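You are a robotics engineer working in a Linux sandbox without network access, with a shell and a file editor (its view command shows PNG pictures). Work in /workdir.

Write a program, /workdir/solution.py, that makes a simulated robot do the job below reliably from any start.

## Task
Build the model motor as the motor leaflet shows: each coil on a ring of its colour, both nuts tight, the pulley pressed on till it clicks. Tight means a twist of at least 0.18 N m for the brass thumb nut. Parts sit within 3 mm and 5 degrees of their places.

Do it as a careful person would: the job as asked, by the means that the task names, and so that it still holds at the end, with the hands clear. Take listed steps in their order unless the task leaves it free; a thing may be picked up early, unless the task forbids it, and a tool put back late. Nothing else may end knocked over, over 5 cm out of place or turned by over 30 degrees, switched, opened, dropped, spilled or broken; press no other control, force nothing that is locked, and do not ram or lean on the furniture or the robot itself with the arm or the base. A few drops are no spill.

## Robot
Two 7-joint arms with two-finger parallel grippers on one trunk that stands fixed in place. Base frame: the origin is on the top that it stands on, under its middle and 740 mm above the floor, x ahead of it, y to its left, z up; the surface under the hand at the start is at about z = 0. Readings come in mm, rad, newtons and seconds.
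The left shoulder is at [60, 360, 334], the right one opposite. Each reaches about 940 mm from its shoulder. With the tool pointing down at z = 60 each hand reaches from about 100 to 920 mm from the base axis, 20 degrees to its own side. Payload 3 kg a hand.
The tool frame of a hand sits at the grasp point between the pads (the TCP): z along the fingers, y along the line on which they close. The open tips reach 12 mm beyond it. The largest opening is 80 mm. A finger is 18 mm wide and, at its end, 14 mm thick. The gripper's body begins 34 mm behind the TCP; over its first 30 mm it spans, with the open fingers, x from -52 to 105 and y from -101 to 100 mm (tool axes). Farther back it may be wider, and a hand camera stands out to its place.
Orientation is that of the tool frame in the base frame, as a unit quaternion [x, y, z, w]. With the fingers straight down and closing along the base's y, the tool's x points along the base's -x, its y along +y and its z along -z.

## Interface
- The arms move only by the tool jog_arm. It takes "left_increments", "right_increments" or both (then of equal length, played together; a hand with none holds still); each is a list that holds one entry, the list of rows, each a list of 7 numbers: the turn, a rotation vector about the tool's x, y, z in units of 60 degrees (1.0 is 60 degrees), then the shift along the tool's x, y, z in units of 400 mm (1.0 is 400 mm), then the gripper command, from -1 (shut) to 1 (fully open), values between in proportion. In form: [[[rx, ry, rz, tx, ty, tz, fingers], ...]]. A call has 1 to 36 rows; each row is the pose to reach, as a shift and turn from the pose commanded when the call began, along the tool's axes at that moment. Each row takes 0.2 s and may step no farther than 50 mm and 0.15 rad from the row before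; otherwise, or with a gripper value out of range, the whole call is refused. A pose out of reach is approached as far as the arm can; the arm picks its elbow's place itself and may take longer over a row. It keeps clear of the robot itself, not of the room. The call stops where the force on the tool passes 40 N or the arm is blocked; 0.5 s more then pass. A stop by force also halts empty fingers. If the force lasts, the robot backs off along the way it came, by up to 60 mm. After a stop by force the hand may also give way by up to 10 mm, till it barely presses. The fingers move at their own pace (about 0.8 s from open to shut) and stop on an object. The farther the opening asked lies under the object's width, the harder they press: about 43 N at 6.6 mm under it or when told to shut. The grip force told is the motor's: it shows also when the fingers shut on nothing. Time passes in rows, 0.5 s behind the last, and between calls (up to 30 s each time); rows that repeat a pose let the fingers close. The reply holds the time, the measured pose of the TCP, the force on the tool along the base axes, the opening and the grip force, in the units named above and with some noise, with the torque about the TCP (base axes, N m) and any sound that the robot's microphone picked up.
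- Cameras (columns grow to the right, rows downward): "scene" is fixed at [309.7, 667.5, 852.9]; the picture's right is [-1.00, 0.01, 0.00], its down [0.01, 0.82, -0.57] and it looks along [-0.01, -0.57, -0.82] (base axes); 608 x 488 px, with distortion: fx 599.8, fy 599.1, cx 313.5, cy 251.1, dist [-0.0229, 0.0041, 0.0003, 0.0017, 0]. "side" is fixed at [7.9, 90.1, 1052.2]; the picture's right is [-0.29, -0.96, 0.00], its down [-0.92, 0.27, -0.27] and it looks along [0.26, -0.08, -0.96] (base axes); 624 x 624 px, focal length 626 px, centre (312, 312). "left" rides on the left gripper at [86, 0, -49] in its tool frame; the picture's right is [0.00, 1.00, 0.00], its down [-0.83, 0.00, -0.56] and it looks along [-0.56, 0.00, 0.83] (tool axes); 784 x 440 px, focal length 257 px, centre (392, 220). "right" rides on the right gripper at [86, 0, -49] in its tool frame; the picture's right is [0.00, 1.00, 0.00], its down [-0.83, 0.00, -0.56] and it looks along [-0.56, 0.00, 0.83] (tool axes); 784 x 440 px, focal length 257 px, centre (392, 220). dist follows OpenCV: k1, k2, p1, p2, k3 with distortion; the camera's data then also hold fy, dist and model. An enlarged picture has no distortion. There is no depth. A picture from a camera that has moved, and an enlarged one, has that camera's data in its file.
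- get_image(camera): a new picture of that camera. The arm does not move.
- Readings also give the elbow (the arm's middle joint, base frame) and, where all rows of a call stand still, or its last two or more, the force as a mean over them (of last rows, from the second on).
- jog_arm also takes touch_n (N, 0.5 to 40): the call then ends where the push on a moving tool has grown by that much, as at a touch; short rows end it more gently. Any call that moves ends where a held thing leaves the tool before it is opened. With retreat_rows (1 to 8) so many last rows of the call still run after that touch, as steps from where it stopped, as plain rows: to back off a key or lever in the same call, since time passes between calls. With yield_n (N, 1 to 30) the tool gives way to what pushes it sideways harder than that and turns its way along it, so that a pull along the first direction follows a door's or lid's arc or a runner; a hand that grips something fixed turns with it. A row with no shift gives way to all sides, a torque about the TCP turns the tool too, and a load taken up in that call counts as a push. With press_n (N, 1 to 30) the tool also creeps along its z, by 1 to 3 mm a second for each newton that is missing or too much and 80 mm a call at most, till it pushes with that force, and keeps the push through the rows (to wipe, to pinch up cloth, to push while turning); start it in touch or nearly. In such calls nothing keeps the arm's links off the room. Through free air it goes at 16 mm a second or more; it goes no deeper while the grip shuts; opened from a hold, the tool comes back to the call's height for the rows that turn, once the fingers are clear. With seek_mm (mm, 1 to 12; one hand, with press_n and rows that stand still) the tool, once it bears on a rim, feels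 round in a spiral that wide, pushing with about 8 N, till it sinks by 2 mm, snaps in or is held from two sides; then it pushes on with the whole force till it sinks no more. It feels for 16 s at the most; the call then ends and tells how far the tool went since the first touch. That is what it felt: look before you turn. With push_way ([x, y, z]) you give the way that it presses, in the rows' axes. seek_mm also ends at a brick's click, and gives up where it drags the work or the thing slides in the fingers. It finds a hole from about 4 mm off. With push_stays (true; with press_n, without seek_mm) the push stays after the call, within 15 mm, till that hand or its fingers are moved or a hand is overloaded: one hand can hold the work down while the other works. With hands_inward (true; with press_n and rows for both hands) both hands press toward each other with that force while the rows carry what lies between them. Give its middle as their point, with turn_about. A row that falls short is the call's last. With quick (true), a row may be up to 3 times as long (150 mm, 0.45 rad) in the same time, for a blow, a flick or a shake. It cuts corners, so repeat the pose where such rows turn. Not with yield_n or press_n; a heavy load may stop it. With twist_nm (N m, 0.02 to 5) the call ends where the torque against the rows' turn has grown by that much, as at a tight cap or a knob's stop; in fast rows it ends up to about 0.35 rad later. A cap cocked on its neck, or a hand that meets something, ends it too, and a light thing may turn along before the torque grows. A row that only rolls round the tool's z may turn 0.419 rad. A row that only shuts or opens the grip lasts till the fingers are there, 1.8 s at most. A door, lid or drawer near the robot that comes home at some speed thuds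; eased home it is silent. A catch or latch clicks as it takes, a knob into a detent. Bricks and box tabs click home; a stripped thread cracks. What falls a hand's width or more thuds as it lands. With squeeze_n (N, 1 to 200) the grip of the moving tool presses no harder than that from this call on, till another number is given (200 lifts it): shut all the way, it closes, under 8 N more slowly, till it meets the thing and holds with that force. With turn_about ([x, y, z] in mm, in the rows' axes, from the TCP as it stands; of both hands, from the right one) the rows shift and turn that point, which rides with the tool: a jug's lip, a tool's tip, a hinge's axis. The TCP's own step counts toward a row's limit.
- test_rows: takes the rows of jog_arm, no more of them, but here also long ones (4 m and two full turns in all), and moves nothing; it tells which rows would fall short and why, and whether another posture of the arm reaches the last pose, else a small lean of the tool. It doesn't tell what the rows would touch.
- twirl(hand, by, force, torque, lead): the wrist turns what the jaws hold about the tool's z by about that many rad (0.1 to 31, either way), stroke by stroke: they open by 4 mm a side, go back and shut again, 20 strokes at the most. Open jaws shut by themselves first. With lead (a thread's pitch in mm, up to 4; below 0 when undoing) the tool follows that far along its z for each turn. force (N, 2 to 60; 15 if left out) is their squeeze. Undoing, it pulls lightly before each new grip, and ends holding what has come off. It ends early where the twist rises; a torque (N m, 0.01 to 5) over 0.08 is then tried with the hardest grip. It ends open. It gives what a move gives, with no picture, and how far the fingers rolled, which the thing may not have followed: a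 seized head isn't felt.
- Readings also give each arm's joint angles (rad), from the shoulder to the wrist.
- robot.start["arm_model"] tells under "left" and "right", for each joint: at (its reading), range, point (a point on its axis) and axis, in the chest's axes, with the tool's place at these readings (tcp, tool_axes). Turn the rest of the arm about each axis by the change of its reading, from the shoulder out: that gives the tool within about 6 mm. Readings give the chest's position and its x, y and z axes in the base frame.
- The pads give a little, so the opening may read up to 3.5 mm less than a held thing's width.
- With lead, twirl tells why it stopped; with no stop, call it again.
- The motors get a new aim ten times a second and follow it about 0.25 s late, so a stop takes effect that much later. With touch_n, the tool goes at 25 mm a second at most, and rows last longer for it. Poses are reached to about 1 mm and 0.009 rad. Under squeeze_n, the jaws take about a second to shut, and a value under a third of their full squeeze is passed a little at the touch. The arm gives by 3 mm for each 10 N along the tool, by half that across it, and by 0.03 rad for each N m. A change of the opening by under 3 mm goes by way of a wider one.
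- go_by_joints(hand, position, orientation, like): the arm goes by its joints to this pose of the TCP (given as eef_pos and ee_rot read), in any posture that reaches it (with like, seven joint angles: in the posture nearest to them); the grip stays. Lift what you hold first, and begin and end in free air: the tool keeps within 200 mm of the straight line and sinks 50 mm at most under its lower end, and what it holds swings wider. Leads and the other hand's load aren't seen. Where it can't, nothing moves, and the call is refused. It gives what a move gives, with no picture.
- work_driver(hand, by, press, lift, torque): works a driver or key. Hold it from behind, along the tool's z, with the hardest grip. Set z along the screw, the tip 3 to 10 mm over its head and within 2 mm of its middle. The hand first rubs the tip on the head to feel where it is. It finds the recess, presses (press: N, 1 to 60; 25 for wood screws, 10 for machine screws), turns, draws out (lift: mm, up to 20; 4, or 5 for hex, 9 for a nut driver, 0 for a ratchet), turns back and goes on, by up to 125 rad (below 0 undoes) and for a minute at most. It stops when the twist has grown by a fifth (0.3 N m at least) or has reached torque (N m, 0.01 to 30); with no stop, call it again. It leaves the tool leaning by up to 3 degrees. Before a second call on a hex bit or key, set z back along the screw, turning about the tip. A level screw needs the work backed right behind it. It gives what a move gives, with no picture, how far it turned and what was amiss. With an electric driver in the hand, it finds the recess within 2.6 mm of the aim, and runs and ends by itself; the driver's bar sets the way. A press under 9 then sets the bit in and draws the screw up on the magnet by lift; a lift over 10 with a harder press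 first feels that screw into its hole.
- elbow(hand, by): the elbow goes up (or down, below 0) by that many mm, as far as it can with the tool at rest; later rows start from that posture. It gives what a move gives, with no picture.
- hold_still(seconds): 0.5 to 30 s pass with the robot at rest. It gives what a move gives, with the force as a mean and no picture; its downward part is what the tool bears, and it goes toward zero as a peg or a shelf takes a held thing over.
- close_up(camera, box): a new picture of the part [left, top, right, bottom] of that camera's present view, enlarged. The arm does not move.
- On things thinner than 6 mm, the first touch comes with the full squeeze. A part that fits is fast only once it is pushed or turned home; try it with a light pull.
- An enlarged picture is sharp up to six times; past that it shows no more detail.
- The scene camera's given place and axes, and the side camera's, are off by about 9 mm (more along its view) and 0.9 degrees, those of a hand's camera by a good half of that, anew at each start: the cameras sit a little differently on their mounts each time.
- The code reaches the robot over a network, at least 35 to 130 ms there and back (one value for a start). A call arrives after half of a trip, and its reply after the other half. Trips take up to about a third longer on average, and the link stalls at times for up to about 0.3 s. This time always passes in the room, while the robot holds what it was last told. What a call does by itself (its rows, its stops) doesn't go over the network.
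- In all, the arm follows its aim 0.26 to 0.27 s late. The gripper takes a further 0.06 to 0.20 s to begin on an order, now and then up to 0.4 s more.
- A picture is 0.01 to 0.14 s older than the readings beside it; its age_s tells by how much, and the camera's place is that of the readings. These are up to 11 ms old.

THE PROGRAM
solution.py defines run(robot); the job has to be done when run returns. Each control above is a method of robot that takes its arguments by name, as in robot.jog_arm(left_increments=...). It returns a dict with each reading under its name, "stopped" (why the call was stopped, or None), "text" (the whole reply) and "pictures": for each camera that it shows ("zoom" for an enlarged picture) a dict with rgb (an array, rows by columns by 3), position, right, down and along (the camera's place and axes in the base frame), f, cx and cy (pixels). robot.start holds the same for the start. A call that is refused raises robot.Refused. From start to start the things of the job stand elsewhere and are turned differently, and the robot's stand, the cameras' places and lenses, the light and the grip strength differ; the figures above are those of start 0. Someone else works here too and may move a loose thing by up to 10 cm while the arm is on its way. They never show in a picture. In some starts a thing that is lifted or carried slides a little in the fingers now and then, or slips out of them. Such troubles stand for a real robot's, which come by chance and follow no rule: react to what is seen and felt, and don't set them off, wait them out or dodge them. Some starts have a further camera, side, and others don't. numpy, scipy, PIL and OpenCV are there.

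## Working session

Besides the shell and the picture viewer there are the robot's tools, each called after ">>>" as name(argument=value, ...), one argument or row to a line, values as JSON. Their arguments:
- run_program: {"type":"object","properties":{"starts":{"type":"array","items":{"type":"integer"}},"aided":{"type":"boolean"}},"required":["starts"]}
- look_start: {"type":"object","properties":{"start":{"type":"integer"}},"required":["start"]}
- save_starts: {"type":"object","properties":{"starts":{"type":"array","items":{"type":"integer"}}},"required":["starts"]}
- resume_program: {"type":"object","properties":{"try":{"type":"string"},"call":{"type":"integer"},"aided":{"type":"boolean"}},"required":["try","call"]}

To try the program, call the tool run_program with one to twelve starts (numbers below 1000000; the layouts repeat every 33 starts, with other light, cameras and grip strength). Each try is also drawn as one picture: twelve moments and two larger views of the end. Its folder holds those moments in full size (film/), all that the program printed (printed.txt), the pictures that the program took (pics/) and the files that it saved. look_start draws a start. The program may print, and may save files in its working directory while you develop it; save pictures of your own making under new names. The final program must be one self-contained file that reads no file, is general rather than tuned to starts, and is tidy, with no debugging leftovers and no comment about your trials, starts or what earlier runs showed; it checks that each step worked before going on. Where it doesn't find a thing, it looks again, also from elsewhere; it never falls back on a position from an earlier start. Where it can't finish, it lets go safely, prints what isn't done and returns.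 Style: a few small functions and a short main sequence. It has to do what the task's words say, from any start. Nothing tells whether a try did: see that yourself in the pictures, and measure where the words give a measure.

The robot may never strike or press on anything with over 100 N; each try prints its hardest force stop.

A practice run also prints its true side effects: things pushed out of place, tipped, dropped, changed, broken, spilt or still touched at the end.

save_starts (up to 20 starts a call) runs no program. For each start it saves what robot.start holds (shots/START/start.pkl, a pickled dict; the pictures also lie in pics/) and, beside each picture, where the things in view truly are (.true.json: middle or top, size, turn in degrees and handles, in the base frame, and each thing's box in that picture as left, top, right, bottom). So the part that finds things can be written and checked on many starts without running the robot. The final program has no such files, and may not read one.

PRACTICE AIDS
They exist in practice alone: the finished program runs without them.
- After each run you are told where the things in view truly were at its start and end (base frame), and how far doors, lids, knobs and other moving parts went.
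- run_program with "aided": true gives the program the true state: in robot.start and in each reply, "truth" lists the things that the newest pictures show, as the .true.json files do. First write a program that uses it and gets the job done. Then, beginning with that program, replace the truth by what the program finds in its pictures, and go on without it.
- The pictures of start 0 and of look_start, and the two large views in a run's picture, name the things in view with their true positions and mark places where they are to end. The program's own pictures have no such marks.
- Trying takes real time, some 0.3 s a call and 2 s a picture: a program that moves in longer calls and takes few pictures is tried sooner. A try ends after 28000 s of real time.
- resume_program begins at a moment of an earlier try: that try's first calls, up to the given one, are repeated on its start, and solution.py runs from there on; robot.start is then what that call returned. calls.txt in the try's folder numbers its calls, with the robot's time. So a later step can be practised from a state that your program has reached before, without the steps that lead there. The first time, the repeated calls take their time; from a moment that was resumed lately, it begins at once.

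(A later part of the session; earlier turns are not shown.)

```bash
cd /workdir && cat src/a_head.py src/b_kit.py src/c_arm.py
```

```text
"""Builds the model motor of the leaflet with two arms, guided by the hand cameras and by touch.

Lengths are in mm and the base frame, unless said otherwise. A pose is a position and a rotation matrix.
"""
from collections import Counter
from dataclasses import dataclass, field, replace
from functools import cache, cached_property
from itertools import product

import cv2
import numpy as np
from scipy.ndimage import gaussian_filter1d, map_coordinates
from scipy.spatial import KDTree
from scipy.spatial.distance import cdist
from scipy.spatial.transform import Rotation

UP = np.array([0.0, 0.0, 1.0])


class Trouble(Exception):
    """A step did not work."""


def unit(v):
    return v / (np.linalg.norm(v, axis=-1, keepdims=True) + 1e-12)


def turn(axis, degrees):
    return Rotation.from_euler(axis, degrees, degrees=True).as_matrix()


def spin(vector):
    return Rotation.from_rotvec(vector).as_matrix()


def swing(a, b):
    """The shortest rotation that takes direction a to direction b."""
    return Rotation.align_vectors([b], [a])[0].as_matrix()


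def angle(a, b):
    return np.degrees(np.arccos(np.clip(np.dot(unit(a), unit(b)), -1, 1)))


def gap(a, b):
    """The distance between two points as seen from above."""
    return np.linalg.norm((np.asarray(a) - b)[..., :2], axis=-1)


def pointing(yaw, tilt=0.0):
    """Fingers down, turned about the vertical, then leant so that the camera rises."""
    return turn("z", yaw) @ np.diag([-1.0, 1.0, -1.0]) @ turn("y", tilt)


def ring(radius, count):
    t = np.linspace(0, 2 * np.pi, count, endpoint=False)
    return radius * np.stack([np.cos(t), np.sin(t), 0 * t], 1)

def line(a, b):
    """Points along a line, each with the stretch of line that it stands for."""
    a, b = np.array(a, float), np.array(b, float)
    count = int(np.linalg.norm(b - a) ** 0.6) + 1
    return np.c_[a + (np.arange(count)[:, None] + 0.5) / count * (b - a), np.tile((b - a) / count, (count, 1))]


def grid(centre, reach, step):
    """Points on a level plane about a centre."""
    x, y = (np.arange(-(r // step), r // step + 1) * step for r in np.broadcast_to(reach, 2))
    return centre + np.stack(np.meshgrid(x, y, [0.0]), -1).reshape(-1, 3)


# ---------------------------------------------------------------- the kit

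CORES = ring(44, 6)
STUDS = np.array([[0.0, 85.0, 0.0], [0.0, -85.0, 0.0]])
SLAB_TOP = 20.0  # of the motor's base plate and of the wooden stand


@dataclass(frozen=True)
class Shape:
    """Upright rods (x, y, radius, bottom, top), blocks (half x, half y, bottom, top), round edges (x, y, radius, z)."""
    rods: tuple = ()
    blocks: tuple = ()
    circles: tuple = ()

    def __add__(self, other):
        return Shape(self.rods + other.rods, self.blocks + other.blocks, self.circles + other.circles)

    def at(self, *places):
        """The shape at each of some places; blocks only change their height."""
        return Shape(tuple((a + x, b + y, r, low + z, top + z) for x, y, z in places for a, b, r, low, top in self.rods),
                     tuple((a, b, low + z, top + z) for x, y, z in places for a, b, low, top in self.blocks),
                     tuple((a + x, b + y, r, c + z) for x, y, z in places for a, b, r, c in self.circles))

    @cached_property
    def height(self):
        return max(solid[-1] for solid in self.rods + self.blocks)

    @cached_property
    def skin(self):
        """Points all over the surface."""
        points = []
        for x, y, radius, bottom, top in self.rods:
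            for z in np.linspace(bottom, top, int((top - bottom) / 7) + 2):
                points.append(ring(radius, max(8, int(radius * 1.3))) + [x, y, z])
            points += [ring(r, int(r) + 1) + [x, y, top] for r in np.arange(0, radius - 4, 8)]
        for a, b, bottom, top in self.blocks:
            face = np.array(list(product(np.linspace(-a, a, int(a / 4) + 1), np.linspace(-b, b, int(b / 4) + 1), [0])))
            rim = face[(abs(face[:, 0]) == a) | (abs(face[:, 1]) == b)]
            points += [face + top * UP, rim + (bottom + top) / 2 * UP, rim + bottom * UP]
        return np.vstack(points)

    @cached_property
    def rims(self):
        """The sharp edges, in the form that line gives."""
        parts = []
        for x, y, radius, z in self.circles:
            points = ring(radius, int(7 * radius ** 0.5))
            parts.append(np.c_[points + [x, y, z], np.cross(UP, points) * 2 * np.pi / len(points)])
        for a, b, *levels in self.blocks:
            corners = [(a, b), (-a, b), (-a, -b), (a, -b), (a, b)]
            parts += [line((*p, z), (*q, z)) for p, q in zip(corners, corners[1:]) for z in levels]
        return np.vstack(parts)


def turned(*profile):
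    """A round shape, from the corners (radius, z) of its profile."""
    rods = tuple((0, 0, max(r, s), z, top) for (r, z), (s, top) in zip(profile, profile[1:]) if top > z)
    return Shape(rods, (), tuple((0, 0, *corner) for corner in profile))


def block(half_x, half_y, top):
    return Shape(blocks=((half_x, half_y, 0, top),))


@dataclass(eq=False)
class Kind:
    """What is known of one kind of thing."""
    name: str
    shape: Shape
    tints: tuple = ()  # the tints that show within reach of its middle, each with at least that share
    reach: float = 0.0
    share: float = 0.3
    tilts: tuple = (0, 90)  # in which it can rest; with one over 90 among them, its two ends differ
    width: float = 0.0  # between the pads
    waist: float = 0.0  # where on its axis it is gripped
    ledge: float = 0.0  # the finger tips stay this far over its foot

    @property
    def small(self):
        return 0 < self.reach < 18 and not self.shape.blocks

    @property
    def reversible(self):
        return max(self.tilts) <= 90


BOBBIN = turned((5.4, 0.9), (6.3, 0), (15, 0.35), (15, 2.3), (14.2, 2.8), (14.2, 21.3), (15, 21.5), (15, 23.5), (6.3, 24),
                (5.4, 23.1))
COILS = {tint: Kind(f"{tint} coil", BOBBIN, (tint,), 15, 0.1, width=30, waist=12, ledge=12)
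         for tint in ("red", "yellow", "blue")}
BUSH = Kind("bush", turned((4.2, 1), (5.4, 0), (6.8, 0), (7.8, 1), (7.8, 8), (11.8, 8), (11.8, 17), (10.9, 18), (5.4, 18),
                           (4.2, 17)), ("bronze",), 12, tilts=(0, 63, 90, 180), width=24, waist=13, ledge=9.5)
NUT = Kind("nut", turned((3.2, 0.9), (4.2, 0), (7, 0), (7, 5.5), (12.9, 5.5), (12.9, 14.4), (12.4, 15), (4.2, 15),
                         (3.2, 14.1)), ("yellow",), 13, tilts=(0, 90, 180), width=26, waist=10, ledge=5)
PULLEY = Kind("pulley", turned((3.1, 1.3), (4.2, 0), (17, 0), (17, 3), (12, 7), (12, 9), (17, 13), (17, 16), (4.2, 16),
                               (3.1, 14.7)), ("orange",), 17, width=34, waist=8, ledge=1.5)
SPACER = Kind("spacer", turned((4.1, 0), (8, 0.25), (8, 59.75), (4.1, 60)), width=16, waist=49)
ROTOR = Kind("rotor", turned((4, 0), (4, 16), (11, 16), (11, 37), (58, 37), (58, 43), (11, 43), (11, 63), (4, 63),
                             (4, 92), (3, 92), (3, 103), (2, 104)),
             ("red", "green"), 54, 0.02, (0, 34, 132), width=8, waist=82)
BRIDGE = Kind("bridge", block(16, 100, 10) + turned((8.2, 10)) + turned((3.8, 10)).at(*STUDS),
              ("green",), 16, 0.4, (0, 6, -6, 14, -14), width=32, waist=5, ledge=1.5)
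PLATE = Kind("base plate", block(75, 105, SLAB_TOP) + turned((8, 19.6)) + turned((3, 20), (3, 100)).at(*STUDS)
             + turned((18.3, 20), (13.1, 20), (5, 20), (5, 44), (3.5, 46)).at(*CORES), tuple(COILS), 62, 0.012, (0,))
STAND = Kind("stand", block(94, 94, SLAB_TOP), ("wood",), 90, 0.4, (0,))
PARTS = [ROTOR, BRIDGE, PULLEY] + 2 * [*COILS.values(), BUSH, NUT, SPACER]


@dataclass(eq=False)
class Thing:
    """A thing at a pose; its origin is the middle of its foot when it stands as in the leaflet."""
    kind: Kind
    pos: np.ndarray
    rot: np.ndarray = field(default_factory=lambda: np.eye(3))
    score: float = 0.0  # how well the last pictures bore it out

    @property
    def shape(self):
        return self.kind.shape

    @property
    def axis(self):
        return self.rot[:, 2]

    @property
    def middle(self):
        return self.at(self.shape.height / 2 * UP)

    @property
    def skin(self):
        return self.at(self.shape.skin)

    @property
    def span(self):
        """How wide it is between the pads, when it is given in the tool frame."""
        return self.shape.height if abs(self.axis[1]) > 0.7 else self.kind.width

    def at(self, points):
        return self.pos + np.asarray(points, float) @ self.rot.T

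    def moved(self, pos, rot=np.eye(3)):
        """The same thing, carried by a frame that goes from the origin to this pose."""
        return replace(self, pos=pos + rot @ self.pos, rot=rot @ self.rot)

    def within(self, pos, rot):
        """The same thing, given in the frame that has this pose."""
        return self.moved(-rot.T @ pos, rot.T)

    def reversed(self):
        return replace(self, pos=self.at(self.shape.height * UP), rot=self.rot @ turn("x", 180))

    def covers(self, points):
        """Which points lie over or under its first block."""
        return (abs((points - self.pos) @ self.rot)[..., :2] < self.shape.blocks[0][:2]).all(-1)



# ---------------------------------------------------------------- arms and hands

PAD = np.array([0.0, 0.0, 3.0])  # the pads' middle in the tool frame


@cache
def hand_boxes(opening):
    """The hand as boxes (low corners, high corners) in the tool frame; the fingers and the body come first."""
    w, boxes = opening / 2, []
    for out, back, front in ((15, -6, 12), (21, -14, -6), (27, -34, -14)):
        boxes += [(-10, w, back, 10, w + out, front), (-10, -w - out, back, 10, -w, front)]
    boxes += [(-20, -102, -112, 20, 102, -34), (-32, -60, -112, 32, 60, -70), (-53, -17, -84, 0, 17, -45),
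              (74, -16, -84, 109, 16, -48), (0, -8, -98, 80, 8, -68), (-47, -92, -150, 47, 92, -107)]
    boxes = np.array(boxes, float)
    return boxes[:, :3], boxes[:, 3:]


def clearance(pos, rot, boxes, cloud, cap=30.0):
    """How far boxes carried at a pose keep from the points of a cloud; below 0 they reach into it."""
    low, high = boxes
    local = (cloud - pos) @ rot
    local = local[((local > low.min(0) - cap) & (local < high.max(0) + cap)).all(1)]
    over = np.maximum(low - local[:, None], local[:, None] - high)
    return (np.linalg.norm(np.maximum(over, 0), axis=2) + np.minimum(over.max(2), 0)).min(initial=cap)


def lowest(pos, rot, boxes):
    return pos[2] + np.minimum(boxes[0] * rot[2], boxes[1] * rot[2]).sum(1).min()


class Chain:
    """An arm's kinematics, for many postures at once."""

    def __init__(self, model, chest):
        self.zero = np.array(model["at"])
        self.low, self.high = np.array(model["range"]).T
        self.points, self.axes = np.array(model["point"]) + chest, unit(np.array(model["axis"]))
        self.tcp, self.tool = np.array(model["tcp"]) + chest, np.array(model["tool_axes"]).T
        self.shoulder = self.points[0]

    def forward(self, q):
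        rot, shift, points, axes = np.tile(np.eye(3), (len(q), 1, 1)), 0.0, [], []
        for k in range(7):
            points.append(rot @ self.points[k] + shift)
            axes.append(rot @ self.axes[k])
            rot = rot @ spin((q[:, k] - self.zero[k])[:, None] * self.axes[k])
            shift = points[-1] - rot @ self.points[k]
        return rot @ self.tcp + shift, rot @ self.tool, np.stack(points, 1), np.stack(axes, 1)

    def strain(self, q):
        """How far each joint is toward its stop, from -1 to 1."""
        return (2 * q - self.low - self.high) / (self.high - self.low)

    def solve(self, pos, rot, q, steps=40):
        """Postures near q for these poses, kept off the stops, and which of them reach."""
        for step in range(steps):
            now, facing, points, axes = self.forward(q)
            error = np.c_[(pos - now) / 300, Rotation.from_matrix(rot @ facing.transpose(0, 2, 1)).as_rotvec()]
            columns = np.concatenate([np.cross(axes, now[:, None] - points) / 300, axes], 2)
            jacobian = columns.transpose(0, 2, 1)
            inverse = columns @ np.linalg.inv(jacobian @ columns + 1e-3 * np.eye(6))
            ease = -0.2 * self.strain(q) ** 9 * (step < steps - 6)
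            change = ease + (inverse @ (error[..., None] - jacobian @ ease[..., None]))[..., 0]
            change *= np.minimum(1, 0.4 / (abs(change).max(1, keepdims=True) + 1e-9))
            q = np.clip(q + change, self.low + 0.03, self.high - 0.03)
        return q, np.linalg.norm(error, axis=1) < 0.006

    def seeds(self, pos):
        """Postures to search from: the elbow up, and the elbow out or, near the shoulder, the wrist turned over."""
        away = pos - self.shoulder
        wide, folded = (np.array([(*arm, roll) for roll in (-2.2, 0.6) for arm in (
            (0, 0, 0, 2.4, 0, 0.9), other, np.multiply(other, [-1, 1, -1, 1, -1, 1]))])
            for other in ((0.9, -0.8, -0.9, 2.4, -0.7, 0.9), (0, 0.35, 0, 2.9, 2.3, 0)))
        bearing = np.arctan2(away[:, 1], away[:, 0]) * np.sign(self.axes[0, 2])
        near = gap(pos, self.shoulder) < 230
        return np.where(near[:, None, None], folded, wide) + bearing[:, None, None] * np.eye(7)[0]


class Hand:
    """One arm with its gripper and camera, and the last readings of them."""

    def __init__(self, robot, side):
        self.robot, self.side = robot, side
        self.chain = Chain(robot.start["arm_model"][side], np.array(robot.start["chest position"]))
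        self.mount = np.zeros(6)  # the camera's shift and turn from its given place
        self.white = np.ones(3)
        self.held = None  # the held thing, in the tool frame
        self.opening = 80.0
        self.read(robot.start)

    def read(self, reply, aim=None):
        """Takes in a reply; aim is the pose last commanded, where that is known."""
        self.pos = np.array(reply[f"{self.side}_eef_pos"])
        self.rot = Rotation.from_quat(reply[f"{self.side}_ee_rot"]).as_matrix()
        self.q = np.array(reply[f"{self.side}_joint angles"])
        self.force = np.array(reply[f"{self.side}_contact_force"])
        self.width = reply[f"{self.side}_width"]
        self.aim = aim if aim and np.linalg.norm(aim[0] - self.pos) < 5 else (self.pos, self.rot)
        if self.held and (self.width < self.held.span - 5 or "left the tool" in str(reply["stopped"])):
            self.held = None
            raise Trouble("it slipped out of the fingers")
        return reply

    def rows(self, pos, rot, step=40.0, rest=0):
        shift = self.aim[1].T @ (pos - self.aim[0])
        twist = Rotation.from_matrix(self.aim[1].T @ rot).as_rotvec()
        count = int(min(max(np.linalg.norm(shift) / step, np.linalg.norm(twist) / 0.14) + 1, 36 - rest))
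        parts = np.minimum(np.arange(1, count + rest + 1) / count, 1)
        rows = [[*(t * twist / np.radians(60)), *(t * shift / 400), self.opening / 40 - 1] for t in parts]
        return {f"{self.side}_increments": [np.array(rows).tolist()]}

    def jog(self, pos=None, rot=None, step=40.0, rest=0, **options):
        """Goes straight to a pose; what is left out of it stays as it is."""
        start = self.aim[0]
        pos, rot = start if pos is None else pos, self.aim[1] if rot is None else rot
        reply = self.robot.jog_arm(**self.rows(pos, rot, step, rest), **options)
        if "press_n" in options or "yield_n" in options:
            return self.read(reply)
        if reply["stopped"]:
            way = unit(pos - start)
            pos = start + way * np.dot(reply[f"{self.side}_eef_pos"] - start, way)
        return self.read(reply, (pos, rot))

    def may_reach(self, pos, rot):
        return "no clear posture" not in str(self.robot.test_rows(**self.rows(pos, rot)))

    def can_jog(self, pos, rot):
        return f"{self.side} hand would fall short" not in str(self.robot.test_rows(**self.rows(pos, rot)))

    def fingers(self, opening, **options):
        self.opening = float(np.clip(opening, 0, 80))
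        return self.jog(**options)

    def ease(self, pos, rot):
        """Goes to a pose slowly; nothing should be in the way."""
        self.jog(pos, rot, step=10, touch_n=8)
        if np.linalg.norm(self.pos - pos) > 3.5:
            raise Trouble("the hand did not get all the way")

    def release(self, spare=10.0):
        if self.held:
            width, self.held = self.held.span, None
            self.fingers(width + spare)

    def go(self, pos, rot, q=None):
        """Goes to a pose by the joints, which is also the most exact way; False if the robot refuses."""
        try:
            reply = self.robot.go_by_joints(hand=self.side, position=pos.tolist(),
                                            orientation=Rotation.from_matrix(rot).as_quat().tolist(),
                                            like=(self.q if q is None else q).tolist())
        except self.robot.Refused:
            return False
        if self.read(reply, (pos, rot))["stopped"]:
            raise Trouble("the arm met something on its way")
        return np.linalg.norm(self.pos - pos) < 8

    def boxes(self):
        """The hand and what it holds, as boxes."""
        low, high = hand_boxes(self.width)
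        if self.held:
            points = self.held.skin
            low, high = np.vstack([low, points.min(0)]), np.vstack([high, points.max(0)])
        return low, high
```

```bash
cd /workdir && cat src/d_plan.py
```

```text
# ---------------------------------------------------------------- planning moves

@dataclass(eq=False)
class Plan:
    """A working pose of a hand, the place over it from which it is approached, and the posture there."""
    hand: Hand
    pos: np.ndarray
    rot: np.ndarray
    over: np.ndarray
    cost: float = 0.0
    q: np.ndarray = None
    opening: float = 80.0  # of the fingers, at its widest
    thing: Thing = None  # that it takes, or is to put in place
    held: Thing = None  # the same in the tool frame
    stroke: np.ndarray = None  # by which it pushes a thing

    def apart(self, other):
        """How much two plans for one thing differ, in mm and degrees together."""
        return (np.linalg.norm(self.pos - other.pos) + 40 * np.linalg.norm(self.rot - other.rot)
                + 0.5 * angle(self.held.axis, other.held.axis))

    def room(self, cloud):
        """How far the hand keeps from a cloud on its way in."""
        return min(clearance(pos, self.rot, hand_boxes(self.opening), cloud) for pos in np.linspace(self.pos, self.over, 3))

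    def resembles(self, other):
        return self.hand is other.hand and (abs(self.q - other.q) < [0.15] * 6 + [1.0]).all()


def robot_cloud(hands):
    """The robot's own fixed parts: the mast, and the arms' pedestals and shoulders."""
    mast = Shape(((0, 0, 50, 0, 110), (-30, 0, 35, 110, 500), (25, 0, 35, 70, 125)))
    pedestal = Shape(((-35, 0, 95, 0, 30), (0, 0, 94, 0, 270), (0, 0, 120, 270, 400)))
    return np.vstack([mast.skin] + [pedestal.skin + hand.chain.shoulder * [1, 1, 0] for hand in hands])


def arm_clearance(joints, cloud, cap=30.0):
    """How far the wrist and the forearm keep from a cloud and from the other arm, given the joints' points."""
    balls = np.array([joints[5], (joints[5] + joints[6]) / 2, 0.7 * joints[5] + 0.3 * joints[3], joints[3]])
    near = cloud[cloud[:, 2] > balls[:, 2].min() - 90]
    return min((cdist(near, balls) - 60).min(initial=cap), cdist(balls, joints[:1] * [1, -1, 1]).min() - 210)


def with_room(plans, cloud, least=0.5):
    """Those plans that leave the hand room on its way in, with the lack of room added to their cost."""
    plans = [plan for plan in plans if lowest(plan.pos, plan.rot, hand_boxes(plan.opening)) > 0.8]
    if plans:
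        cloud = cloud[KDTree([plan.pos[:2] for plan in plans]).query(cloud[:, :2])[0] < 220]
    rooms = [plan.room(cloud) for plan in plans]
    return [replace(plan, cost=plan.cost + 60 / (room + 3)) for plan, room in zip(plans, rooms) if room >= least]


def reachable(plans, cloud, roll_room=0.0):
    """Those plans that their arm reaches, each with its best posture; the cheapest first."""
    found = []
    for hand in {plan.hand for plan in plans}:
        own, chain = [plan for plan in plans if plan.hand is hand], hand.chain
        seeds = chain.seeds(np.array([plan.pos for plan in own]))
        each = seeds.shape[1]
        pos, rot, over = (np.repeat([getattr(p, key) for p in own], each, 0) for key in ("pos", "rot", "over"))
        q, good = chain.solve(pos, rot, seeds.reshape(-1, 7))
        q_over, good_over = chain.solve(over, rot, q, steps=16)
        strain = np.maximum(abs(chain.strain(q)), abs(chain.strain(q_over)))
        strain[:, 6] += roll_room
        cost = (8 * (strain ** 12).sum(1) + 2 * abs(q[:, 2]) + 2 * abs(q[:, 4]) + 0.4 * abs(q_over - hand.q).max(1)
                + 2 * abs(q_over - q).max(1))
        cost[~(good & good_over)] = np.inf
        joints, joints_over = chain.forward(q)[2], chain.forward(q_over)[2]
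        for k, plan in enumerate(own):
            pick = k * each + cost[k * each:(k + 1) * each].argmin()
            if np.isfinite(cost[pick]):
                room = min(arm_clearance(j[pick], cloud) for j in (joints, joints_over))
                plan.q, plan.cost = q_over[pick], plan.cost + cost[pick] + 0.3 * (30 - room)
                found += [plan] if room > 0 else []
    return sorted(found, key=lambda plan: plan.cost)


def route_clearance(hand, postures, cloud):
    """The least room that the hand has when the joints go evenly from one posture to the next."""
    legs = [np.linspace(a, b, int(abs(b - a).max() * 10) + 3)[1:-1] for a, b in zip(postures, postures[1:])]
    pos, rot, joints, _ = hand.chain.forward(np.vstack(legs))
    boxes = hand.boxes()
    return min(min(clearance(p, r, boxes, cloud), lowest(p, r, boxes), arm_clearance(j, cloud) + 10)
               for p, r, j in zip(pos, rot, joints))


def steadied(hand, start, end, depth=3):
    """The stops after start, with more put in where the joints' even way would swing wide or tip a held thing."""
    chain, q, middle = hand.chain, (start[2] + end[2])[None] / 2, (start[0] + end[0]) / 2
    (pos,), (rot,), _, _ = chain.forward(q)
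    up = unit(start[1][2] + end[1][2])
    if not depth or (np.linalg.norm(pos - middle) < 45 and abs(start[2] - end[2])[:6].max() < 1.0
                     and angle(rot[2], up) < (7 if hand.held else 20)):
        return [end]
    places, upright = np.linspace(middle, [*pos[:2], middle[2]], 6), swing(rot @ up, UP) @ rot
    postures, good = chain.solve(places, upright[None], q.repeat(6, 0), steps=16)
    good &= gap(places, chain.shoulder) > min(gap(start[0], chain.shoulder), gap(end[0], chain.shoulder), 400) - 20
    stop = (places[good][0], upright, postures[good][0]) if good.any() else (pos, rot, q[0])
    return steadied(hand, start, stop, depth - 1) + steadied(hand, stop, end, depth - 1)


def routes(hand, goal):
    """Ways to a goal (position, rotation, posture) as lists of such stops: the direct one, then ever higher ones."""
    start = hand.pos, hand.rot, hand.q
    for level, ahead in product((0, 150, 200, 260, 340, 420), (-np.inf, 370)):
        stops = [start]
        for pos, rot, q in (start, goal):
            raised = np.maximum(pos, [ahead if abs(pos[1]) < 600 else -np.inf, -np.inf, level])
            for outward in (0, 50, 100) if np.linalg.norm(raised - pos) > 20 else ():
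                stop = raised + outward * unit((pos - hand.chain.shoulder) * [1, 1, 0])
                (posture,), (good,) = hand.chain.solve(stop[None], rot[None], q[None], steps=16)
                if good:
                    stops.append((stop, rot, posture))
                    break
        yield [stop for leg in zip(stops, stops[1:] + [goal]) for stop in steadied(hand, *leg)]


def travel(plan, cloud):
    """Takes the hand to the place over a plan by the lowest way that is well clear; False if there is no way."""
    hand, ways = plan.hand, []
    ends = min(clearance(p, r, hand.boxes(), cloud) for p, r in ((hand.pos, hand.rot), (plan.over, plan.rot)))
    for stops in routes(hand, (plan.over, plan.rot, plan.q)):
        ways.append((route_clearance(hand, [hand.q] + [stop[2] for stop in stops], cloud), stops))
        if ways[-1][0] > min(22, ends - 3):
            break
    room, stops = max(ways, key=lambda way: way[0])
    if room <= min(22, ends - 3): log("   poor route", hand.side, hand.pos, plan.over, ends, [w[0] for w in ways], hand.q.round(2).tolist(), plan.q.round(2).tolist())
    return room > min(8, ends - 3) and all(hand.go(*stop) for stop in stops)
```

```bash
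cd /workdir && cat src/e_see.py src/f_map.py
```

```text
# ---------------------------------------------------------------- seeing: outlines against edges

FAINT = 0.05  # the contrast of an edge that counts half


class View:
    """A picture from a hand's camera."""

    def __init__(self, picture, hand):
        self.hand, self.rgb, self.f = hand, np.ascontiguousarray(picture["rgb"], np.uint8), picture["f"]
        self.centre = np.array([picture["cx"], picture["cy"]]) - 0.5
        self.place = np.array(picture["position"], float)
        self.given = Rotation.from_matrix(np.transpose([picture[k] for k in ("right", "down", "along")])).as_matrix()
        self.tool, self.fingers = (hand.pos, hand.rot), [corners[:6] for corners in hand_boxes(hand.width)]
        self.fields = {}

    @property
    def eye(self):
        return self.place + self.given @ self.hand.mount[:3]

    @property
    def axes(self):
        return self.given @ spin(self.hand.mount[3:])

    @cached_property
    def hsv(self):
        return cv2.cvtColor((self.rgb / self.hand.white).astype(np.float32) / 255, cv2.COLOR_RGB2HSV)

    def project(self, points):
        local = (points - self.eye) @ self.axes
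        return self.centre + self.f * local[..., :2] / np.maximum(local[..., 2:], 1)

    def rays(self, pixels):
        flat = (pixels - self.centre) / self.f
        return np.concatenate([flat, np.ones_like(flat[..., :1])], -1) @ self.axes.T

    def inside(self, pixels):
        return ((pixels > 3) & (pixels < np.array(self.rgb.shape[1::-1]) - 4)).all(-1)

    def shows(self, points):
        """Which points are in the picture and not behind the fingers."""
        pos, rot = self.tool
        return self.inside(self.project(points)) & ~behind_boxes((points - pos) @ rot, (self.eye - pos) @ rot,
                                                                 *self.fingers)

    def clear(self):
        """The picture's pixels that the fingers leave free."""
        mask = np.ones(self.rgb.shape[:2], np.uint8)
        for low, high in zip(*self.fingers):
            corners = np.array(list(product(*zip(low - 3, high + 3)))) @ self.tool[1].T + self.tool[0]
            cv2.fillConvexPoly(mask, cv2.convexHull(self.project(corners).astype(np.int32)), 0)
        return mask

    def pixel(self, point):
        """The size of a pixel at a point."""
        return max((point - self.eye) @ self.axes[:, 2], 1) / self.f

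    def shrink(self, point, size):
        """The factor by which to shrink the picture for pixels of about that size at a point."""
        return 2 ** (np.clip(round(2 * np.log2(size / self.pixel(point))), 0, 8) / 2)

    def edges(self, shrink):
        """Each pixel's contrast, and the contrast times the cosine and the sine of twice its direction."""
        if shrink not in self.fields:
            image = cv2.resize(self.rgb, None, fx=1 / shrink, fy=1 / shrink, interpolation=cv2.INTER_AREA)
            image = cv2.GaussianBlur(image.astype(np.float32), (0, 0), 0.6)
            logs = np.log(image + 25)
            logs -= 0.7 * logs.mean(2, keepdims=True)  # colour counts more than shade
            x, y = (cv2.Scharr(logs, -1, *way) / 10 for way in ((1, 0), (0, 1)))
            xx, yy, xy = (x * x).sum(2), (y * y).sum(2), (x * y).sum(2)
            strength = np.sqrt(xx + yy) + 1e-6
            self.fields[shrink] = np.dstack([strength, (xx - yy) / strength, 2 * xy / strength])
        return self.fields[shrink]

    def across(self, pixels, normals, shrink):
        """The contrast at pixels, and how much of it runs along the normals (from -1 to 1)."""
        field = sample(self.edges(shrink), (pixels + 0.5) / shrink - 0.5)
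        x, y = normals[..., 0], normals[..., 1]
        return field[..., 0], (field[..., 1] * (x * x - y * y) + field[..., 2] * 2 * x * y) / (field[..., 0] + 1e-9)


def white_of(views):
    """A camera's colour cast, from the bright, pale surfaces that it saw."""
    pixels = np.vstack([view.rgb[::8, ::8].reshape(-1, 3) for view in views]) + 1.0
    pixels = pixels[pixels.max(1) < 250]
    pale = pixels[pixels.min(1) > np.percentile(pixels.min(1), 65)]
    return np.median(pale / pale.mean(1, keepdims=True), 0)


def sample(image, pixels):
    return cv2.remap(image, pixels.astype(np.float32), None, cv2.INTER_LINEAR)


def behind_boxes(points, eye, low, high):
    a, b = ((bound - points[:, None]) / (eye - points + 1e-9)[:, None] for bound in (low, high))
    return (np.maximum(np.minimum(a, b).max(2), 0) < np.minimum(np.maximum(a, b).min(2), 1)).any(1)


def behind(points, eye, thing):
    """Which points a thing hides from an eye."""
    points, eye = (points - thing.pos) @ thing.rot, (eye - thing.pos) @ thing.rot
    hidden = np.zeros(len(points), bool)
    if thing.shape.rods:
        rods, way = np.array(thing.shape.rods, float), (eye - points + 1e-9)[:, None]
        off, flat = points[:, None, :2] - rods[:, :2], (way[..., :2] ** 2).sum(2)
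        middle = -(off * way[..., :2]).sum(2) / flat
        half = np.sqrt(np.maximum(middle ** 2 - ((off ** 2).sum(2) - (rods[:, 2] - 0.1) ** 2) / flat, 0))
        a, b = ((z - points[:, 2:]) / way[..., 2] for z in (rods[:, 3] + 0.1, rods[:, 4] - 0.1))
        enter, leave = np.maximum(middle - half, np.minimum(a, b)), np.minimum(middle + half, np.maximum(a, b))
        hidden |= (np.maximum(enter, 0) < np.minimum(leave, 1)).any(1)
    for x, y, bottom, top in thing.shape.blocks:
        hidden |= behind_boxes(points, eye, np.array([[-x, -y, bottom]]) + 0.1, np.array([[x, y, top]]) - 0.1)
    return hidden


def outline(thing, view, screens=()):
    """The edges that a thing should show in a view: their points, their normals in the picture, their lengths there."""
    eye, parts = (view.eye - thing.pos) @ thing.rot, [thing.shape.rims]
    for x, y, radius, bottom, top in thing.shape.rods:
        bearing, reach = np.arctan2(eye[1] - y, eye[0] - x), gap(eye, np.array([x, y, 0]))
        for side in (-1, 1) if reach > radius and top - bottom > 4 else ():
            t = bearing + side * np.arccos(radius / reach)
            foot = x + radius * np.cos(t), y + radius * np.sin(t)
            parts.append(line((*foot, bottom), (*foot, top)))
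    edges = np.vstack(parts)
    points, stretches = thing.at(edges[:, :3]), edges[:, 3:] @ thing.rot.T
    seen, raised = view.shows(points), points + 1.5 * unit(view.eye - points)
    for screen in (thing, *screens):
        seen &= ~behind(raised, view.eye, screen)
    along = view.project(points[seen] + stretches[seen] / 2) - view.project(points[seen] - stretches[seen] / 2)
    return points[seen], unit(along)[:, ::-1] * [1, -1], np.linalg.norm(along, axis=1)


def agreement(thing, view, shifts, size, screens=()):
    """For each shift of a thing, how well a view's edges follow its outline; and the outline's length in mm."""
    points, normals, lengths = outline(thing, view, screens)
    if len(points) < 8:
        return np.zeros(len(shifts)), 0.0
    contrast, along = view.across(view.project(points + shifts[:, None]), normals, view.shrink(thing.middle, size))
    return (along * contrast / (contrast + FAINT)) @ lengths / lengths.sum(), lengths.sum() * view.pixel(thing.middle)


def misfits(thing, view, size, screens=()):
    """For the outline's points: how far off the nearest edge is (pixels), its weight, and the pull per mm of a shift."""
    points, normals, lengths = outline(thing, view, screens)
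    if len(points) < 8:
        return np.zeros((0, 3)), np.zeros(0), np.zeros(0), np.zeros((0, 3))
    shrink, pixels, steps = view.shrink(thing.middle, size), view.project(points), np.arange(-3, 3.1, 0.5)
    contrast, along = view.across(pixels[:, None] + steps[:, None] * shrink * normals[:, None], normals[:, None], shrink)
    profile = gaussian_filter1d(contrast * np.maximum(along, 0), 1.0, axis=1, mode="nearest")
    before, here, after = profile[:, :-2], profile[:, 1:-1], profile[:, 2:]
    merit = (here > before) * (here >= after) * here / (here + FAINT) * np.exp(-steps[1:-1] ** 2 / 8)
    best = np.arange(len(points)), merit.argmax(1)
    offsets = steps[1:-1][best[1]] + 0.25 * (before - after)[best] / ((before - 2 * here + after)[best] - 1e-9)
    slope = np.c_[normals, -((pixels - view.centre) / view.f * normals).sum(1)] @ view.axes.T
    pull = slope * view.f / shrink / ((points - view.eye) @ view.axes[:, 2:])
    return points, np.clip(offsets, -3, 3), merit[best] * np.minimum(lengths / shrink / 3, 1), pull


def robust_step(jacobian, offsets, weights, give, gone):
    """The change that best removes offsets, where each unknown may give so much and has gone so far already."""
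    change, stiffness = np.zeros(len(give)), 1 / (np.asarray(give, float) + 1e-6) ** 2
    for spread in (1.5, 0.8, 0.5, 0.4):
        weighted = jacobian.T * weights / (1 + ((offsets - jacobian @ change) / spread) ** 2)
        change = np.linalg.solve(weighted @ jacobian + np.diag(stiffness), weighted @ offsets - stiffness * gone)
    return change


def fit(thing, views, give, sizes, axes=np.eye(3), screens=()):
    """A thing moved onto the views' edges; give is how far it may shift along and turn about the axes (mm, rad)."""
    thing, gone = replace(thing), np.zeros(6)
    for size in sizes:
        points, offsets, weights, pull = map(np.concatenate, zip(*[misfits(thing, v, size, screens) for v in views]))
        middle = thing.middle
        jacobian = np.c_[pull @ axes, np.cross(points - middle, pull) @ axes]
        change = robust_step(jacobian, offsets, weights, give, gone)
        gone, twist = gone + change, spin(axes @ change[3:])
        thing.pos, thing.rot = middle + axes @ change[:3] + twist @ (thing.pos - middle), twist @ thing.rot
    scores, lengths = np.transpose([np.hstack(agreement(thing, v, np.zeros((1, 3)), sizes[-1], screens)) for v in views])
    thing.score = scores @ lengths / (lengths.sum() + 10)
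    return thing


# ---------------------------------------------------------------- seeing: the heights of the surroundings

CELL, CORNER, CELLS = 8.0, np.array([-160.0, -1000.0]), (115, 250)
FLOOR = -740.0


def texture(view):
    """A picture's fine pattern at even contrast, blank where the fingers are."""
    image = cv2.GaussianBlur(np.log(view.rgb.mean(2, dtype=np.float32) + 30), (0, 0), 0.6)
    fine = image - cv2.GaussianBlur(image, (0, 0), 2.5)
    return fine / np.sqrt(cv2.GaussianBlur(fine ** 2, (0, 0), 2.5) + 0.015 ** 2) * view.clear()


def level_map(view, z):
    """The matrix that takes (x, y, 1) on a level plane to a view's pixels."""
    lens = np.array([[view.f, 0, view.centre[0]], [0, view.f, view.centre[1]], [0, 0, 1]])
    return lens @ view.axes.T @ np.c_[np.eye(3)[:, :2], z * UP - view.eye]


def matched_points(view, others, patterns):
    """The points (in the camera's axes) at which a view's pattern is found again in others from the same height."""
    levels = view.eye[2] - 1 / np.linspace(1 / (view.eye[2] + 20), 1 / (view.eye[2] - 300), 110)
    best, found = np.zeros((2, *patterns[view][::2, ::2].shape), np.float32)
    for z in (FLOOR, *levels):
        back, likeness = np.linalg.inv(level_map(view, z)), []
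        for other in others:
            warped = cv2.warpPerspective(patterns[other], level_map(other, z) @ back, view.rgb.shape[1::-1],
                                         flags=cv2.INTER_LINEAR | cv2.WARP_INVERSE_MAP)
            likeness.append(cv2.GaussianBlur(cv2.pyrDown(patterns[view] * warped), (0, 0), 1.0))
        score = (np.sum(likeness, 0) - np.min(likeness, 0)) / (len(others) - 1)
        found[score > best], best = z, np.maximum(best, score)
    contrast = view.edges(1)[..., 0]
    on_edge = (contrast > 0.6 * cv2.dilate(contrast, np.ones((9, 9), np.uint8)))[::2, ::2]
    rows, columns = np.nonzero((best > 0.36) & on_edge & (found > FLOOR))
    rays = view.rays(2.0 * np.c_[columns, rows])
    return rays * ((found[rows, columns] - view.eye[2]) / rays[:, 2])[:, None] @ view.axes


def relief(views):
    """For each of a row of views, the points in space that it shares with its neighbours."""
    patterns = {view: texture(view) for view in views}
    return {view: matched_points(view, sorted(views, key=lambda v: abs(v.eye[1] - view.eye[1]))[1:5], patterns)
            for view in views}


def agreed_points(reliefs):
    """The raised points that at least three views found, in the base frame."""
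    clouds = [view.eye + points @ view.axes.T for view, points in reliefs.items()]
    clouds = [cloud[cloud[:, 2] > 12] for cloud in clouds]
    points = np.vstack(clouds)
    votes = sum(np.isfinite(KDTree(cloud).query(points, distance_upper_bound=5)[0]) for cloud in clouds)
    return points[votes >= 3]


def obstacles(points, things):
    """A cloud for all that stands about, from seen points; what these show of known things is left out."""
    for thing in things:
        points = points[KDTree(thing.skin).query(points)[0] > 14]
    cells = ((points[:, :2] - CORNER) // CELL).astype(int)
    inside = ((cells >= 0) & (cells < CELLS)).all(1)
    tops, counts = np.zeros((2, *CELLS), np.float32)
    np.maximum.at(tops, tuple(cells[inside].T), points[inside, 2])
    np.add.at(counts, tuple(cells[inside].T), 1)
    tops[cv2.blur(counts, (3, 3)) < 1] = 0
    tops = cv2.morphologyEx(tops, cv2.MORPH_CLOSE, np.ones((5, 5), np.uint8))
    _, islands, sizes, _ = cv2.connectedComponentsWithStats((tops > 0).astype(np.uint8))
    tops[sizes[islands, cv2.CC_STAT_AREA] < 40] = 0
    ahead = int((350 - CORNER[0]) / CELL)  # the plain tops and the backs of tall things out there do not show
    tall = np.where(tops[ahead:] > 190, tops[ahead:] + 40, 0)
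    tops[ahead:] = np.maximum(tops[ahead:], cv2.dilate(tall, np.ones((9, 1), np.uint8), anchor=(0, 8)))
    sides = cv2.erode(tops, np.ones((3, 3), np.uint8))
    return np.array([(*(CORNER + CELL * (np.array(cell) + 0.5)), z) for cell in zip(*np.nonzero(tops))
                     for z in np.arange(tops[cell], min(sides[cell] + 8, tops[cell] - 1), -14)]).reshape(-1, 3)
```

```bash
cd /workdir && cat src/g_find.py src/h_bench.py
```

```text
# ---------------------------------------------------------------- seeing: finding things

# From which hue to which, and the least saturation.
TINTS = {"red": (-14, 11, 0.35), "orange": (12, 24, 0.5), "bronze": (20, 34, 0.58), "wood": (26, 38, 0.38),
         "yellow": (33, 60, 0.38), "green": (120, 147, 0.38), "blue": (214, 240, 0.3), "copper": (8, 30, 0.4)}
SURE = 0.48  # the score from which a thing counts as seen


def tinted(hsv, tint):
    low, high, least = TINTS[tint]
    return ((hsv[..., 0] - low) % 360 < high - low) & (hsv[..., 1] > least) & (hsv[..., 2] > 0.06)


def colours(view, points):
    columns, rows = view.project(points[view.shows(points)]).round().astype(int).T
    return view.hsv[rows, columns]


def likely(kind, view, places):
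    """Those places that are in view and have the tints of a kind about them."""
    lift = min(0.8 * kind.shape.height, 45 if kind is ROTOR else SLAB_TOP) * UP
    places = places[view.inside(view.project(places + lift))]
    for tint in kind.tints:
        if len(places):
            side = int(2 * kind.reach / view.pixel(places.mean(0) + lift)) + 1
            near = cv2.blur(tinted(view.hsv, tint).astype(np.float32), (side, side))
            places = places[map_coordinates(near, view.project(places + lift).T[::-1], order=0) > kind.share]
    return places


def resting(kind, tilts):
    """The ways in which a kind can lie on a level surface at some tilts, with its middle over the origin."""
    poses = []
    for tilt in tilts:
        step = 6 if kind.shape.blocks else 15 if tilt % 180 else 360
        for yaw in range(0, 180 if kind.reversible else 360, step):
            thing = Thing(kind, np.zeros(3), turn("z", yaw) @ turn("x", tilt))
            poses.append(thing.moved(-np.r_[thing.middle[:2], thing.skin[:, 2].min()]))
    return poses


def best(things):
    return max(things, key=lambda thing: thing.score)


def nearest(views, thing, count):
    return sorted(views, key=lambda view: gap(view.eye, thing.pos))[:count]


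def apart(things, least):
    """The best things, without those that lie near a better one."""
    kept = []
    for thing in sorted(things, key=lambda thing: -thing.score):
        if all(gap(thing.middle, other.middle) > least for other in kept):
            kept.append(thing)
    return kept


def guesses(poses, view, places, size, screens):
    """The poses and places at which a thing's outline follows a view's edges best."""
    side = max(view.eye[2] / 7, 25)
    patches = np.unique(places // [side, side, 5], axis=0, return_inverse=True)[1].ravel()
    for patch in np.unique(patches):
        own = places[patches == patch]
        scores = np.array([agreement(pose.moved(own.mean(0)), view, own - own.mean(0), size, screens)[0]
                           for pose in poses])
        while scores.max() > 0.22:
            pose, place = np.unravel_index(scores.argmax(), scores.shape)
            yield replace(poses[pose].moved(own[place]), score=scores.max())
            scores[:, gap(own, own[place]) < 20] = 0


def overlap(thing, view):
    """How well a thing covers the patch of its tint, from 0 to 1."""
    points = grid(thing.middle, thing.kind.reach + 9, max(1.2, thing.kind.reach / 20))
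    points = points[view.shows(points) & (gap(points, thing.middle) < thing.kind.reach + 9)]
    covered, hsv = behind(points + 50 * unit(points - view.eye), view.eye, thing), colours(view, points)
    patch = tinted(hsv, thing.kind.tints[0])
    if patch.sum() < 20:
        return 0.0
    patch |= tinted(hsv, "copper") & (thing.shape is BOBBIN)
    return (covered & patch).sum() / (covered | patch).sum()


def scales(thing, views, size):
    """Pixel sizes to fit at, from size down to the finest that the views give."""
    finest = max(0.3, min(view.pixel(thing.middle) for view in views))
    return [*np.geomspace(max(size, finest), finest, 4), finest]


def settled(thing, views, size, screens=()):
    """A resting thing, fitted to views from a guess that is good to about size."""
    loose = thing.kind is ROTOR or thing.kind is BRIDGE and thing.axis[2] < 0.999
    thing = fit(thing, views, [8, 8, 0.1 + 3 * loose, 0.1 * loose, 0.1 * loose, 0.2], scales(thing, views, size),
                screens=screens)
    if thing.kind.small or thing.kind is STAND:
        thing.score = (thing.score + np.mean([overlap(thing, view) for view in views])) / 2
    return thing


def placed(thing, view, shifts, screens=()):
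    """A thing at that one of some shifts at which its outline follows a view's edges best."""
    scores = agreement(thing, view, shifts, 1.0, screens)[0]
    return replace(thing.moved(shifts[scores.argmax()]), score=scores.max())


def examined(kind, place, views, screens):
    """The small thing that lies within about 10 mm of a place, in the resting pose that suits the views best."""
    rough = [placed(pose.moved(place), views[0], grid(np.zeros(3), 10, 1), screens) for pose in resting(kind, kind.tilts)]
    for pose in rough:
        pose.score += overlap(pose, views[0]) + (abs(pose.axis[2]) > 0.9)
    return best(settled(pose, views, 1.2, screens) for pose in sorted(rough, key=lambda pose: -pose.score)[:5])


def search(kind, views, places, count=1, screens=()):
    """The things of a kind that views show at some places, the best first; places lie on a grid of 2 mm."""
    size, found = 2.0 if kind.small or kind is SPACER else 4.0, []
    places = places[~((places - places[:1])[:, :2].round() % size).any(1)]
    for tilt in kind.tilts[:1 if kind.small else None]:
        poses, rough = resting(kind, [tilt]), []
        for view in views:
            own = places[abs(places[:, 1] - view.eye[1]) < (110 if len(views) > 4 else np.inf)]
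            rough += guesses(poses, view, likely(kind, view, own), size, screens)
        for thing in apart(rough, max(10, kind.reach / 2))[:6 + 2 * count if kind.tints else 30]:
            own = nearest([view for view in views if view.shows(thing.middle[None])[0]], thing, 6)
            own = [view for view in own if view.hand is own[0].hand][:3]
            if own:
                found.append(examined(kind, thing.pos, own, screens) if kind.small else settled(thing, own, size, screens))
        found = apart([thing for thing in found if thing.score > SURE], 15)
        if sum(thing.score > SURE + 0.15 for thing in found) >= count:
            break
    return found


def calibrate(plate, views, size):
    """Fits the mount of one hand's camera, and the plate's place, to its views of the plate."""
    hand, gone = views[0].hand, np.r_[np.zeros(6), views[0].hand.mount]
    for size in np.geomspace(size, 0.35, 9):
        rows = []
        for view in views:
            points, offsets, weights, pull = misfits(plate, view, size)
            rows.append(np.c_[pull, np.cross(points - plate.pos, pull), -pull @ view.axes,
                              -np.cross(points - view.eye, pull) @ view.axes, offsets, weights])
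        rows = np.vstack(rows)
        change = robust_step(rows[:, :12], rows[:, 12], rows[:, 13], [50, 50, 0, 0, 0, 0.2] + [4] * 3 + [0.008] * 3, gone)
        gone = gone + change
        plate, hand.mount = replace(plate, pos=plate.pos + change[:3], rot=spin(change[3:6]) @ plate.rot), gone[6:]
    return fit(plate, views, np.zeros(6), [0.35])



# ---------------------------------------------------------------- the bench

EYE, SIGHT = np.array([86.0, 0.0, -49.0]), np.array([-0.56, 0.0, 0.83])  # a hand's camera in the tool frame


class Bench:
    """The hands, and what is known of the things about them."""

    def __init__(self, robot):
        self.hands = [Hand(robot, side) for side in ("left", "right")]
        self.surroundings = robot_cloud(self.hands)
        self.motor = self.stand = None  # the motor is the base plate with all that sits on it
        self.wanted = list(PARTS)  # the kinds of the parts that are not yet on the motor
        self.loose = []
        self.last = None  # the plan that a hand last went for
        self.failed = []  # plans that came to nothing in this step

    def things(self):
        return [thing for thing in (self.motor, self.stand, *self.loose) if thing]

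    def parts(self, kind):
        return [thing for thing in self.loose if thing.kind is kind]

    def cloud(self, without=None):
        return np.vstack([self.surroundings] + [thing.skin for thing in self.things() if thing is not without])

    def add(self, kind, seat):
        """Notes that a part is on the motor."""
        self.wanted.remove(kind)
        self.failed = []
        self.motor = replace(self.motor, kind=replace(PLATE, shape=self.motor.shape + kind.shape.at(seat)))

    def park(self, hand):
        """Takes a hand high up to its own side; False if it does not get there."""
        side = np.sign(hand.chain.shoulder[1])
        pos = np.array([150.0, 750.0 * side, 380.0])
        if gap(hand.pos, pos) < 20:
            return True
        plans = reachable([Plan(hand, pos, pointing(yaw * side), pos) for yaw in (75, 0, 150)], self.surroundings)
        for rise in (0, 100):
            if rise:
                hand.jog(hand.aim[0] + rise * UP, touch_n=10)
            if any(travel(plan, self.cloud()) for plan in plans):
                return True
        return False

    def arrive(self, plans):
        """Takes a hand over the first plan that proves possible, the other hand out of its way; None if none does."""
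        tried, failures = [], Counter()
        for plan in sorted(plans, key=lambda plan: plan.cost + 30 * sum(map(plan.resembles, self.failed))):
            hand, group = plan.hand, (plan.hand, round(plan.rot[2, 0], 1))
            if failures[group] >= 6 or any(map(plan.resembles, tried)):
                continue
            tried.append(plan)
            failures[group] += 1
            self.last = plan
            if not self.park(self.hands[hand is self.hands[0]]):
                raise Trouble("the other arm does not get out of the way")
            if not hand.may_reach(plan.over, plan.rot):
                continue
            if not hand.held and abs(hand.width - plan.opening) > 1.5:
                hand.fingers(plan.opening)
            if travel(plan, self.cloud()) and hand.can_jog(plan.pos, plan.rot):
                return plan
        return None

    def levels(self, centre, reach):
        """The places about a centre at which a loose part could rest: on the table, on the stand and on the motor."""
        flat = grid(centre * [1, 1, 0], reach, 2)
        on_stand = self.stand.covers(flat) if self.stand else np.zeros(len(flat), bool)
        over_motor = flat[self.motor.covers(flat) & (gap(flat, self.motor.pos) > 20)]
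        rods, on_motor = np.array(self.motor.shape.rods), []
        margins = cdist(over_motor[:, :2], self.motor.at(rods[:, :3] * [1, 1, 0])[:, :2]) - rods[:, 2]
        for z in {*rods[rods[:, 2] > 40, 4], *(block[3] for block in self.motor.shape.blocks)}:
            rising = (rods[:, 3] < z + 10) & (rods[:, 4] > z)
            on_motor.append(over_motor[(margins[:, rising] > 11).all(1)] + z * UP)
        return flat[~on_stand & ~self.motor.covers(flat)], flat[on_stand] + SLAB_TOP * UP, np.vstack(on_motor)


def look(hand, point=None, span=None):
    """A view from a hand's camera: all of it, or enlarged so that it is about span wide at a point."""
    if point is None:
        return View(hand.robot.get_image(camera=hand.side)["pictures"][hand.side], hand)
    lens = hand.robot.start["pictures"][hand.side]
    size = np.array(lens["rgb"].shape[1::-1])
    x, y, depth = np.array([[0, 1, 0], np.cross(SIGHT, [0, 1, 0]), SIGHT]) @ (hand.rot.T @ (point - hand.pos) - EYE)
    half = size * np.clip(span * lens["f"] / depth / size[0], 1 / 6, 1) / 2
    middle = np.clip(size / 2 + lens["f"] * np.array([x, y]) / depth, half, size - half)
    reply = hand.robot.close_up(camera=hand.side, box=np.r_[middle - half, middle + half].round().astype(int).tolist())
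    return View(reply["pictures"]["zoom"], hand)


def sweep(bench, hand, middle=0.0, reach=900.0, shift=0.0):
    """Views from high over a hand's half of the table, each a wide one and one twice as large."""
    side = np.sign(hand.chain.shoulder[1])
    rot, pairs = pointing(-90 * side, 34), []
    eyes = [np.array([x + shift, side * (20 + 100 * k + shift), 480])
            for k, x in enumerate((300, 380, 260, 340, 410, 280, 360, 290, 370))]
    for eye in eyes[::1 if abs(hand.pos[1]) < 400 else -1]:
        pos = eye - rot @ EYE
        if abs(eye[1] - middle) < reach and bench.arrive(reachable([Plan(hand, pos, rot, pos)], bench.surroundings)):
            pairs.append((look(hand), look(hand, eye * [1, 1, 0], 730)))
    return [wide for wide, _ in pairs], [large for _, large in pairs]


def near_views(bench, hand):
    """Views of the base plate from close by, with the hand turned another way for each."""
    target, cloud, views = bench.motor.at(30 * UP), bench.cloud(), []
    for wish in (0, 34, 0, 34):
        plans = []
        for yaw, tilt, distance in product(range(0, 360, 20), (0, 34), (200, 280)):
            rot = pointing(yaw, tilt)
            pos = target - rot @ (EYE + distance * SIGHT)
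            if all(angle(rot[:, 1], view.tool[1][:, 1]) > 55 for view in views):
                plans.append(Plan(hand, pos, rot, pos, 4 * (tilt != wish) + distance / 10))
        if bench.arrive(reachable(with_room(plans, cloud, 20), cloud)):
            views.append(look(hand, target, 380))
    return views


def take_stock(bench, wide, large):
    """Finds the stand and the loose parts in the views of a sweep; each is first looked for where its kind is kept."""
    area, found = (np.array([330.0, bench.motor.pos[1], 0.0]), (400, 540)), []
    bench.stand = next(iter(search(STAND, wide, np.vstack(bench.levels(*area)[:2]) * [1, 1, 0])), None)
    table, stand, motor = bench.levels(*area)
    clear = table[KDTree(bench.surroundings[:, :2]).query(table[:, :2], distance_upper_bound=20)[0] > 20]
    orders = {SPACER: (stand, motor, clear), ROTOR: (np.vstack([table, stand * [1, 1, 0]]), stand, motor)}
    for kind, count in Counter(bench.wanted).items():
        own = []
        for places in orders.get(kind, (table, stand, motor)):
            if sum(thing.score > SURE + 0.06 for thing in own) < count:
                own = apart(own + search(kind, large, places, count, [bench.motor]), 15)
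        found += own[:count + 2]
    bench.loose = []
    for thing in apart(found, 12):
        if len(bench.parts(thing.kind)) < bench.wanted.count(thing.kind):
            bench.loose.append(thing)


def survey(bench):
    """Looks over the table: finds the base plate, fits the cameras to it, finds the parts and maps all else."""
    for hand in bench.hands:
        hand.jog(np.array([min(hand.pos[0], 520), hand.pos[1], 400.0]))
    wide, large = {}, {}
    for shift in (0, 50):
        for hand in bench.hands:
            wide[hand], large[hand] = sweep(bench, hand, shift=shift)
            hand.white = white_of(wide[hand])
        plates = search(PLATE, sum(wide.values(), []), grid(np.array([380.0, 0.0, 0.0]), (300, 760), 2))
        if plates:
            break
    else:
        raise Trouble("the base plate is not to be seen")
    far = {}
    for hand in bench.hands:
        far[hand] = nearest(wide[hand], plates[0], 4) + nearest(large[hand], plates[0], 4)
    for hand in sorted(bench.hands, key=lambda hand: -gap(hand.chain.shoulder, plates[0].pos)):
        bench.motor = calibrate(plates[0], far[hand], 10)
    reliefs = {view: points for views in wide.values() for view, points in relief(views).items()}
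    bench.surroundings = np.vstack([robot_cloud(bench.hands), obstacles(agreed_points(reliefs), [bench.motor])])
    for hand in bench.hands[::-1]:
        near = near_views(bench, hand)
        plate = calibrate(bench.motor, far[hand] + near, 6)
        bench.motor = plate if len(near) > 2 else bench.motor
    take_stock(bench, sum(wide.values(), []), sum(large.values(), []))
    bench.surroundings = np.vstack([robot_cloud(bench.hands), obstacles(agreed_points(reliefs), bench.things())])
    return [ring_tint(sum(large.values(), []), bench.motor.at(core + SLAB_TOP * UP)) for core in CORES]


def ring_tint(views, centre):
    """The colour of the ring round a core."""
    hsv = np.vstack([colours(view, centre + ring(15.7, 40)) for view in views if gap(view.eye, centre) < 200])
    return max(COILS, key=lambda tint: tinted(hsv, tint).sum())


def look_round(bench, shift, screens):
    """Finds the motor, the stand and the loose parts anew, from above; gives the best views of the motor."""
    wide, large = [], []
    for hand in bench.hands:
        own = sweep(bench, hand, bench.motor.pos[1], 480, shift)
        wide, large = wide + own[0], large + own[1]
    bench.motor = refound(bench.motor, nearest(wide, bench.motor, 3), screens, 160)
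    take_stock(bench, wide, large)
    return nearest(large, bench.motor, 4)


def refound(motor, views, screens, reach=24):
    """The motor as some views show it: about where it was, or else pushed aside by up to reach."""
    found = best(settled(motor, views, size, screens) for size in (1.5, 4.0))
    if found.score < SURE + 0.1:
        poses = [Thing(motor.kind, np.zeros(3), turn("z", yaw) @ motor.rot) for yaw in np.linspace(-reach, reach, 17) / 4]
        for guess in apart(guesses(poses, views[0], grid(motor.pos, reach, 4), 4.0, screens), 10)[:4]:
            other = settled(guess, views, 4.0, screens)
            found = other if other.score > max(found.score + 0.05, 0.8 * SURE) else found
    dump("motor", views, guess=motor, found=[found], screens=list(screens))
    return found
```

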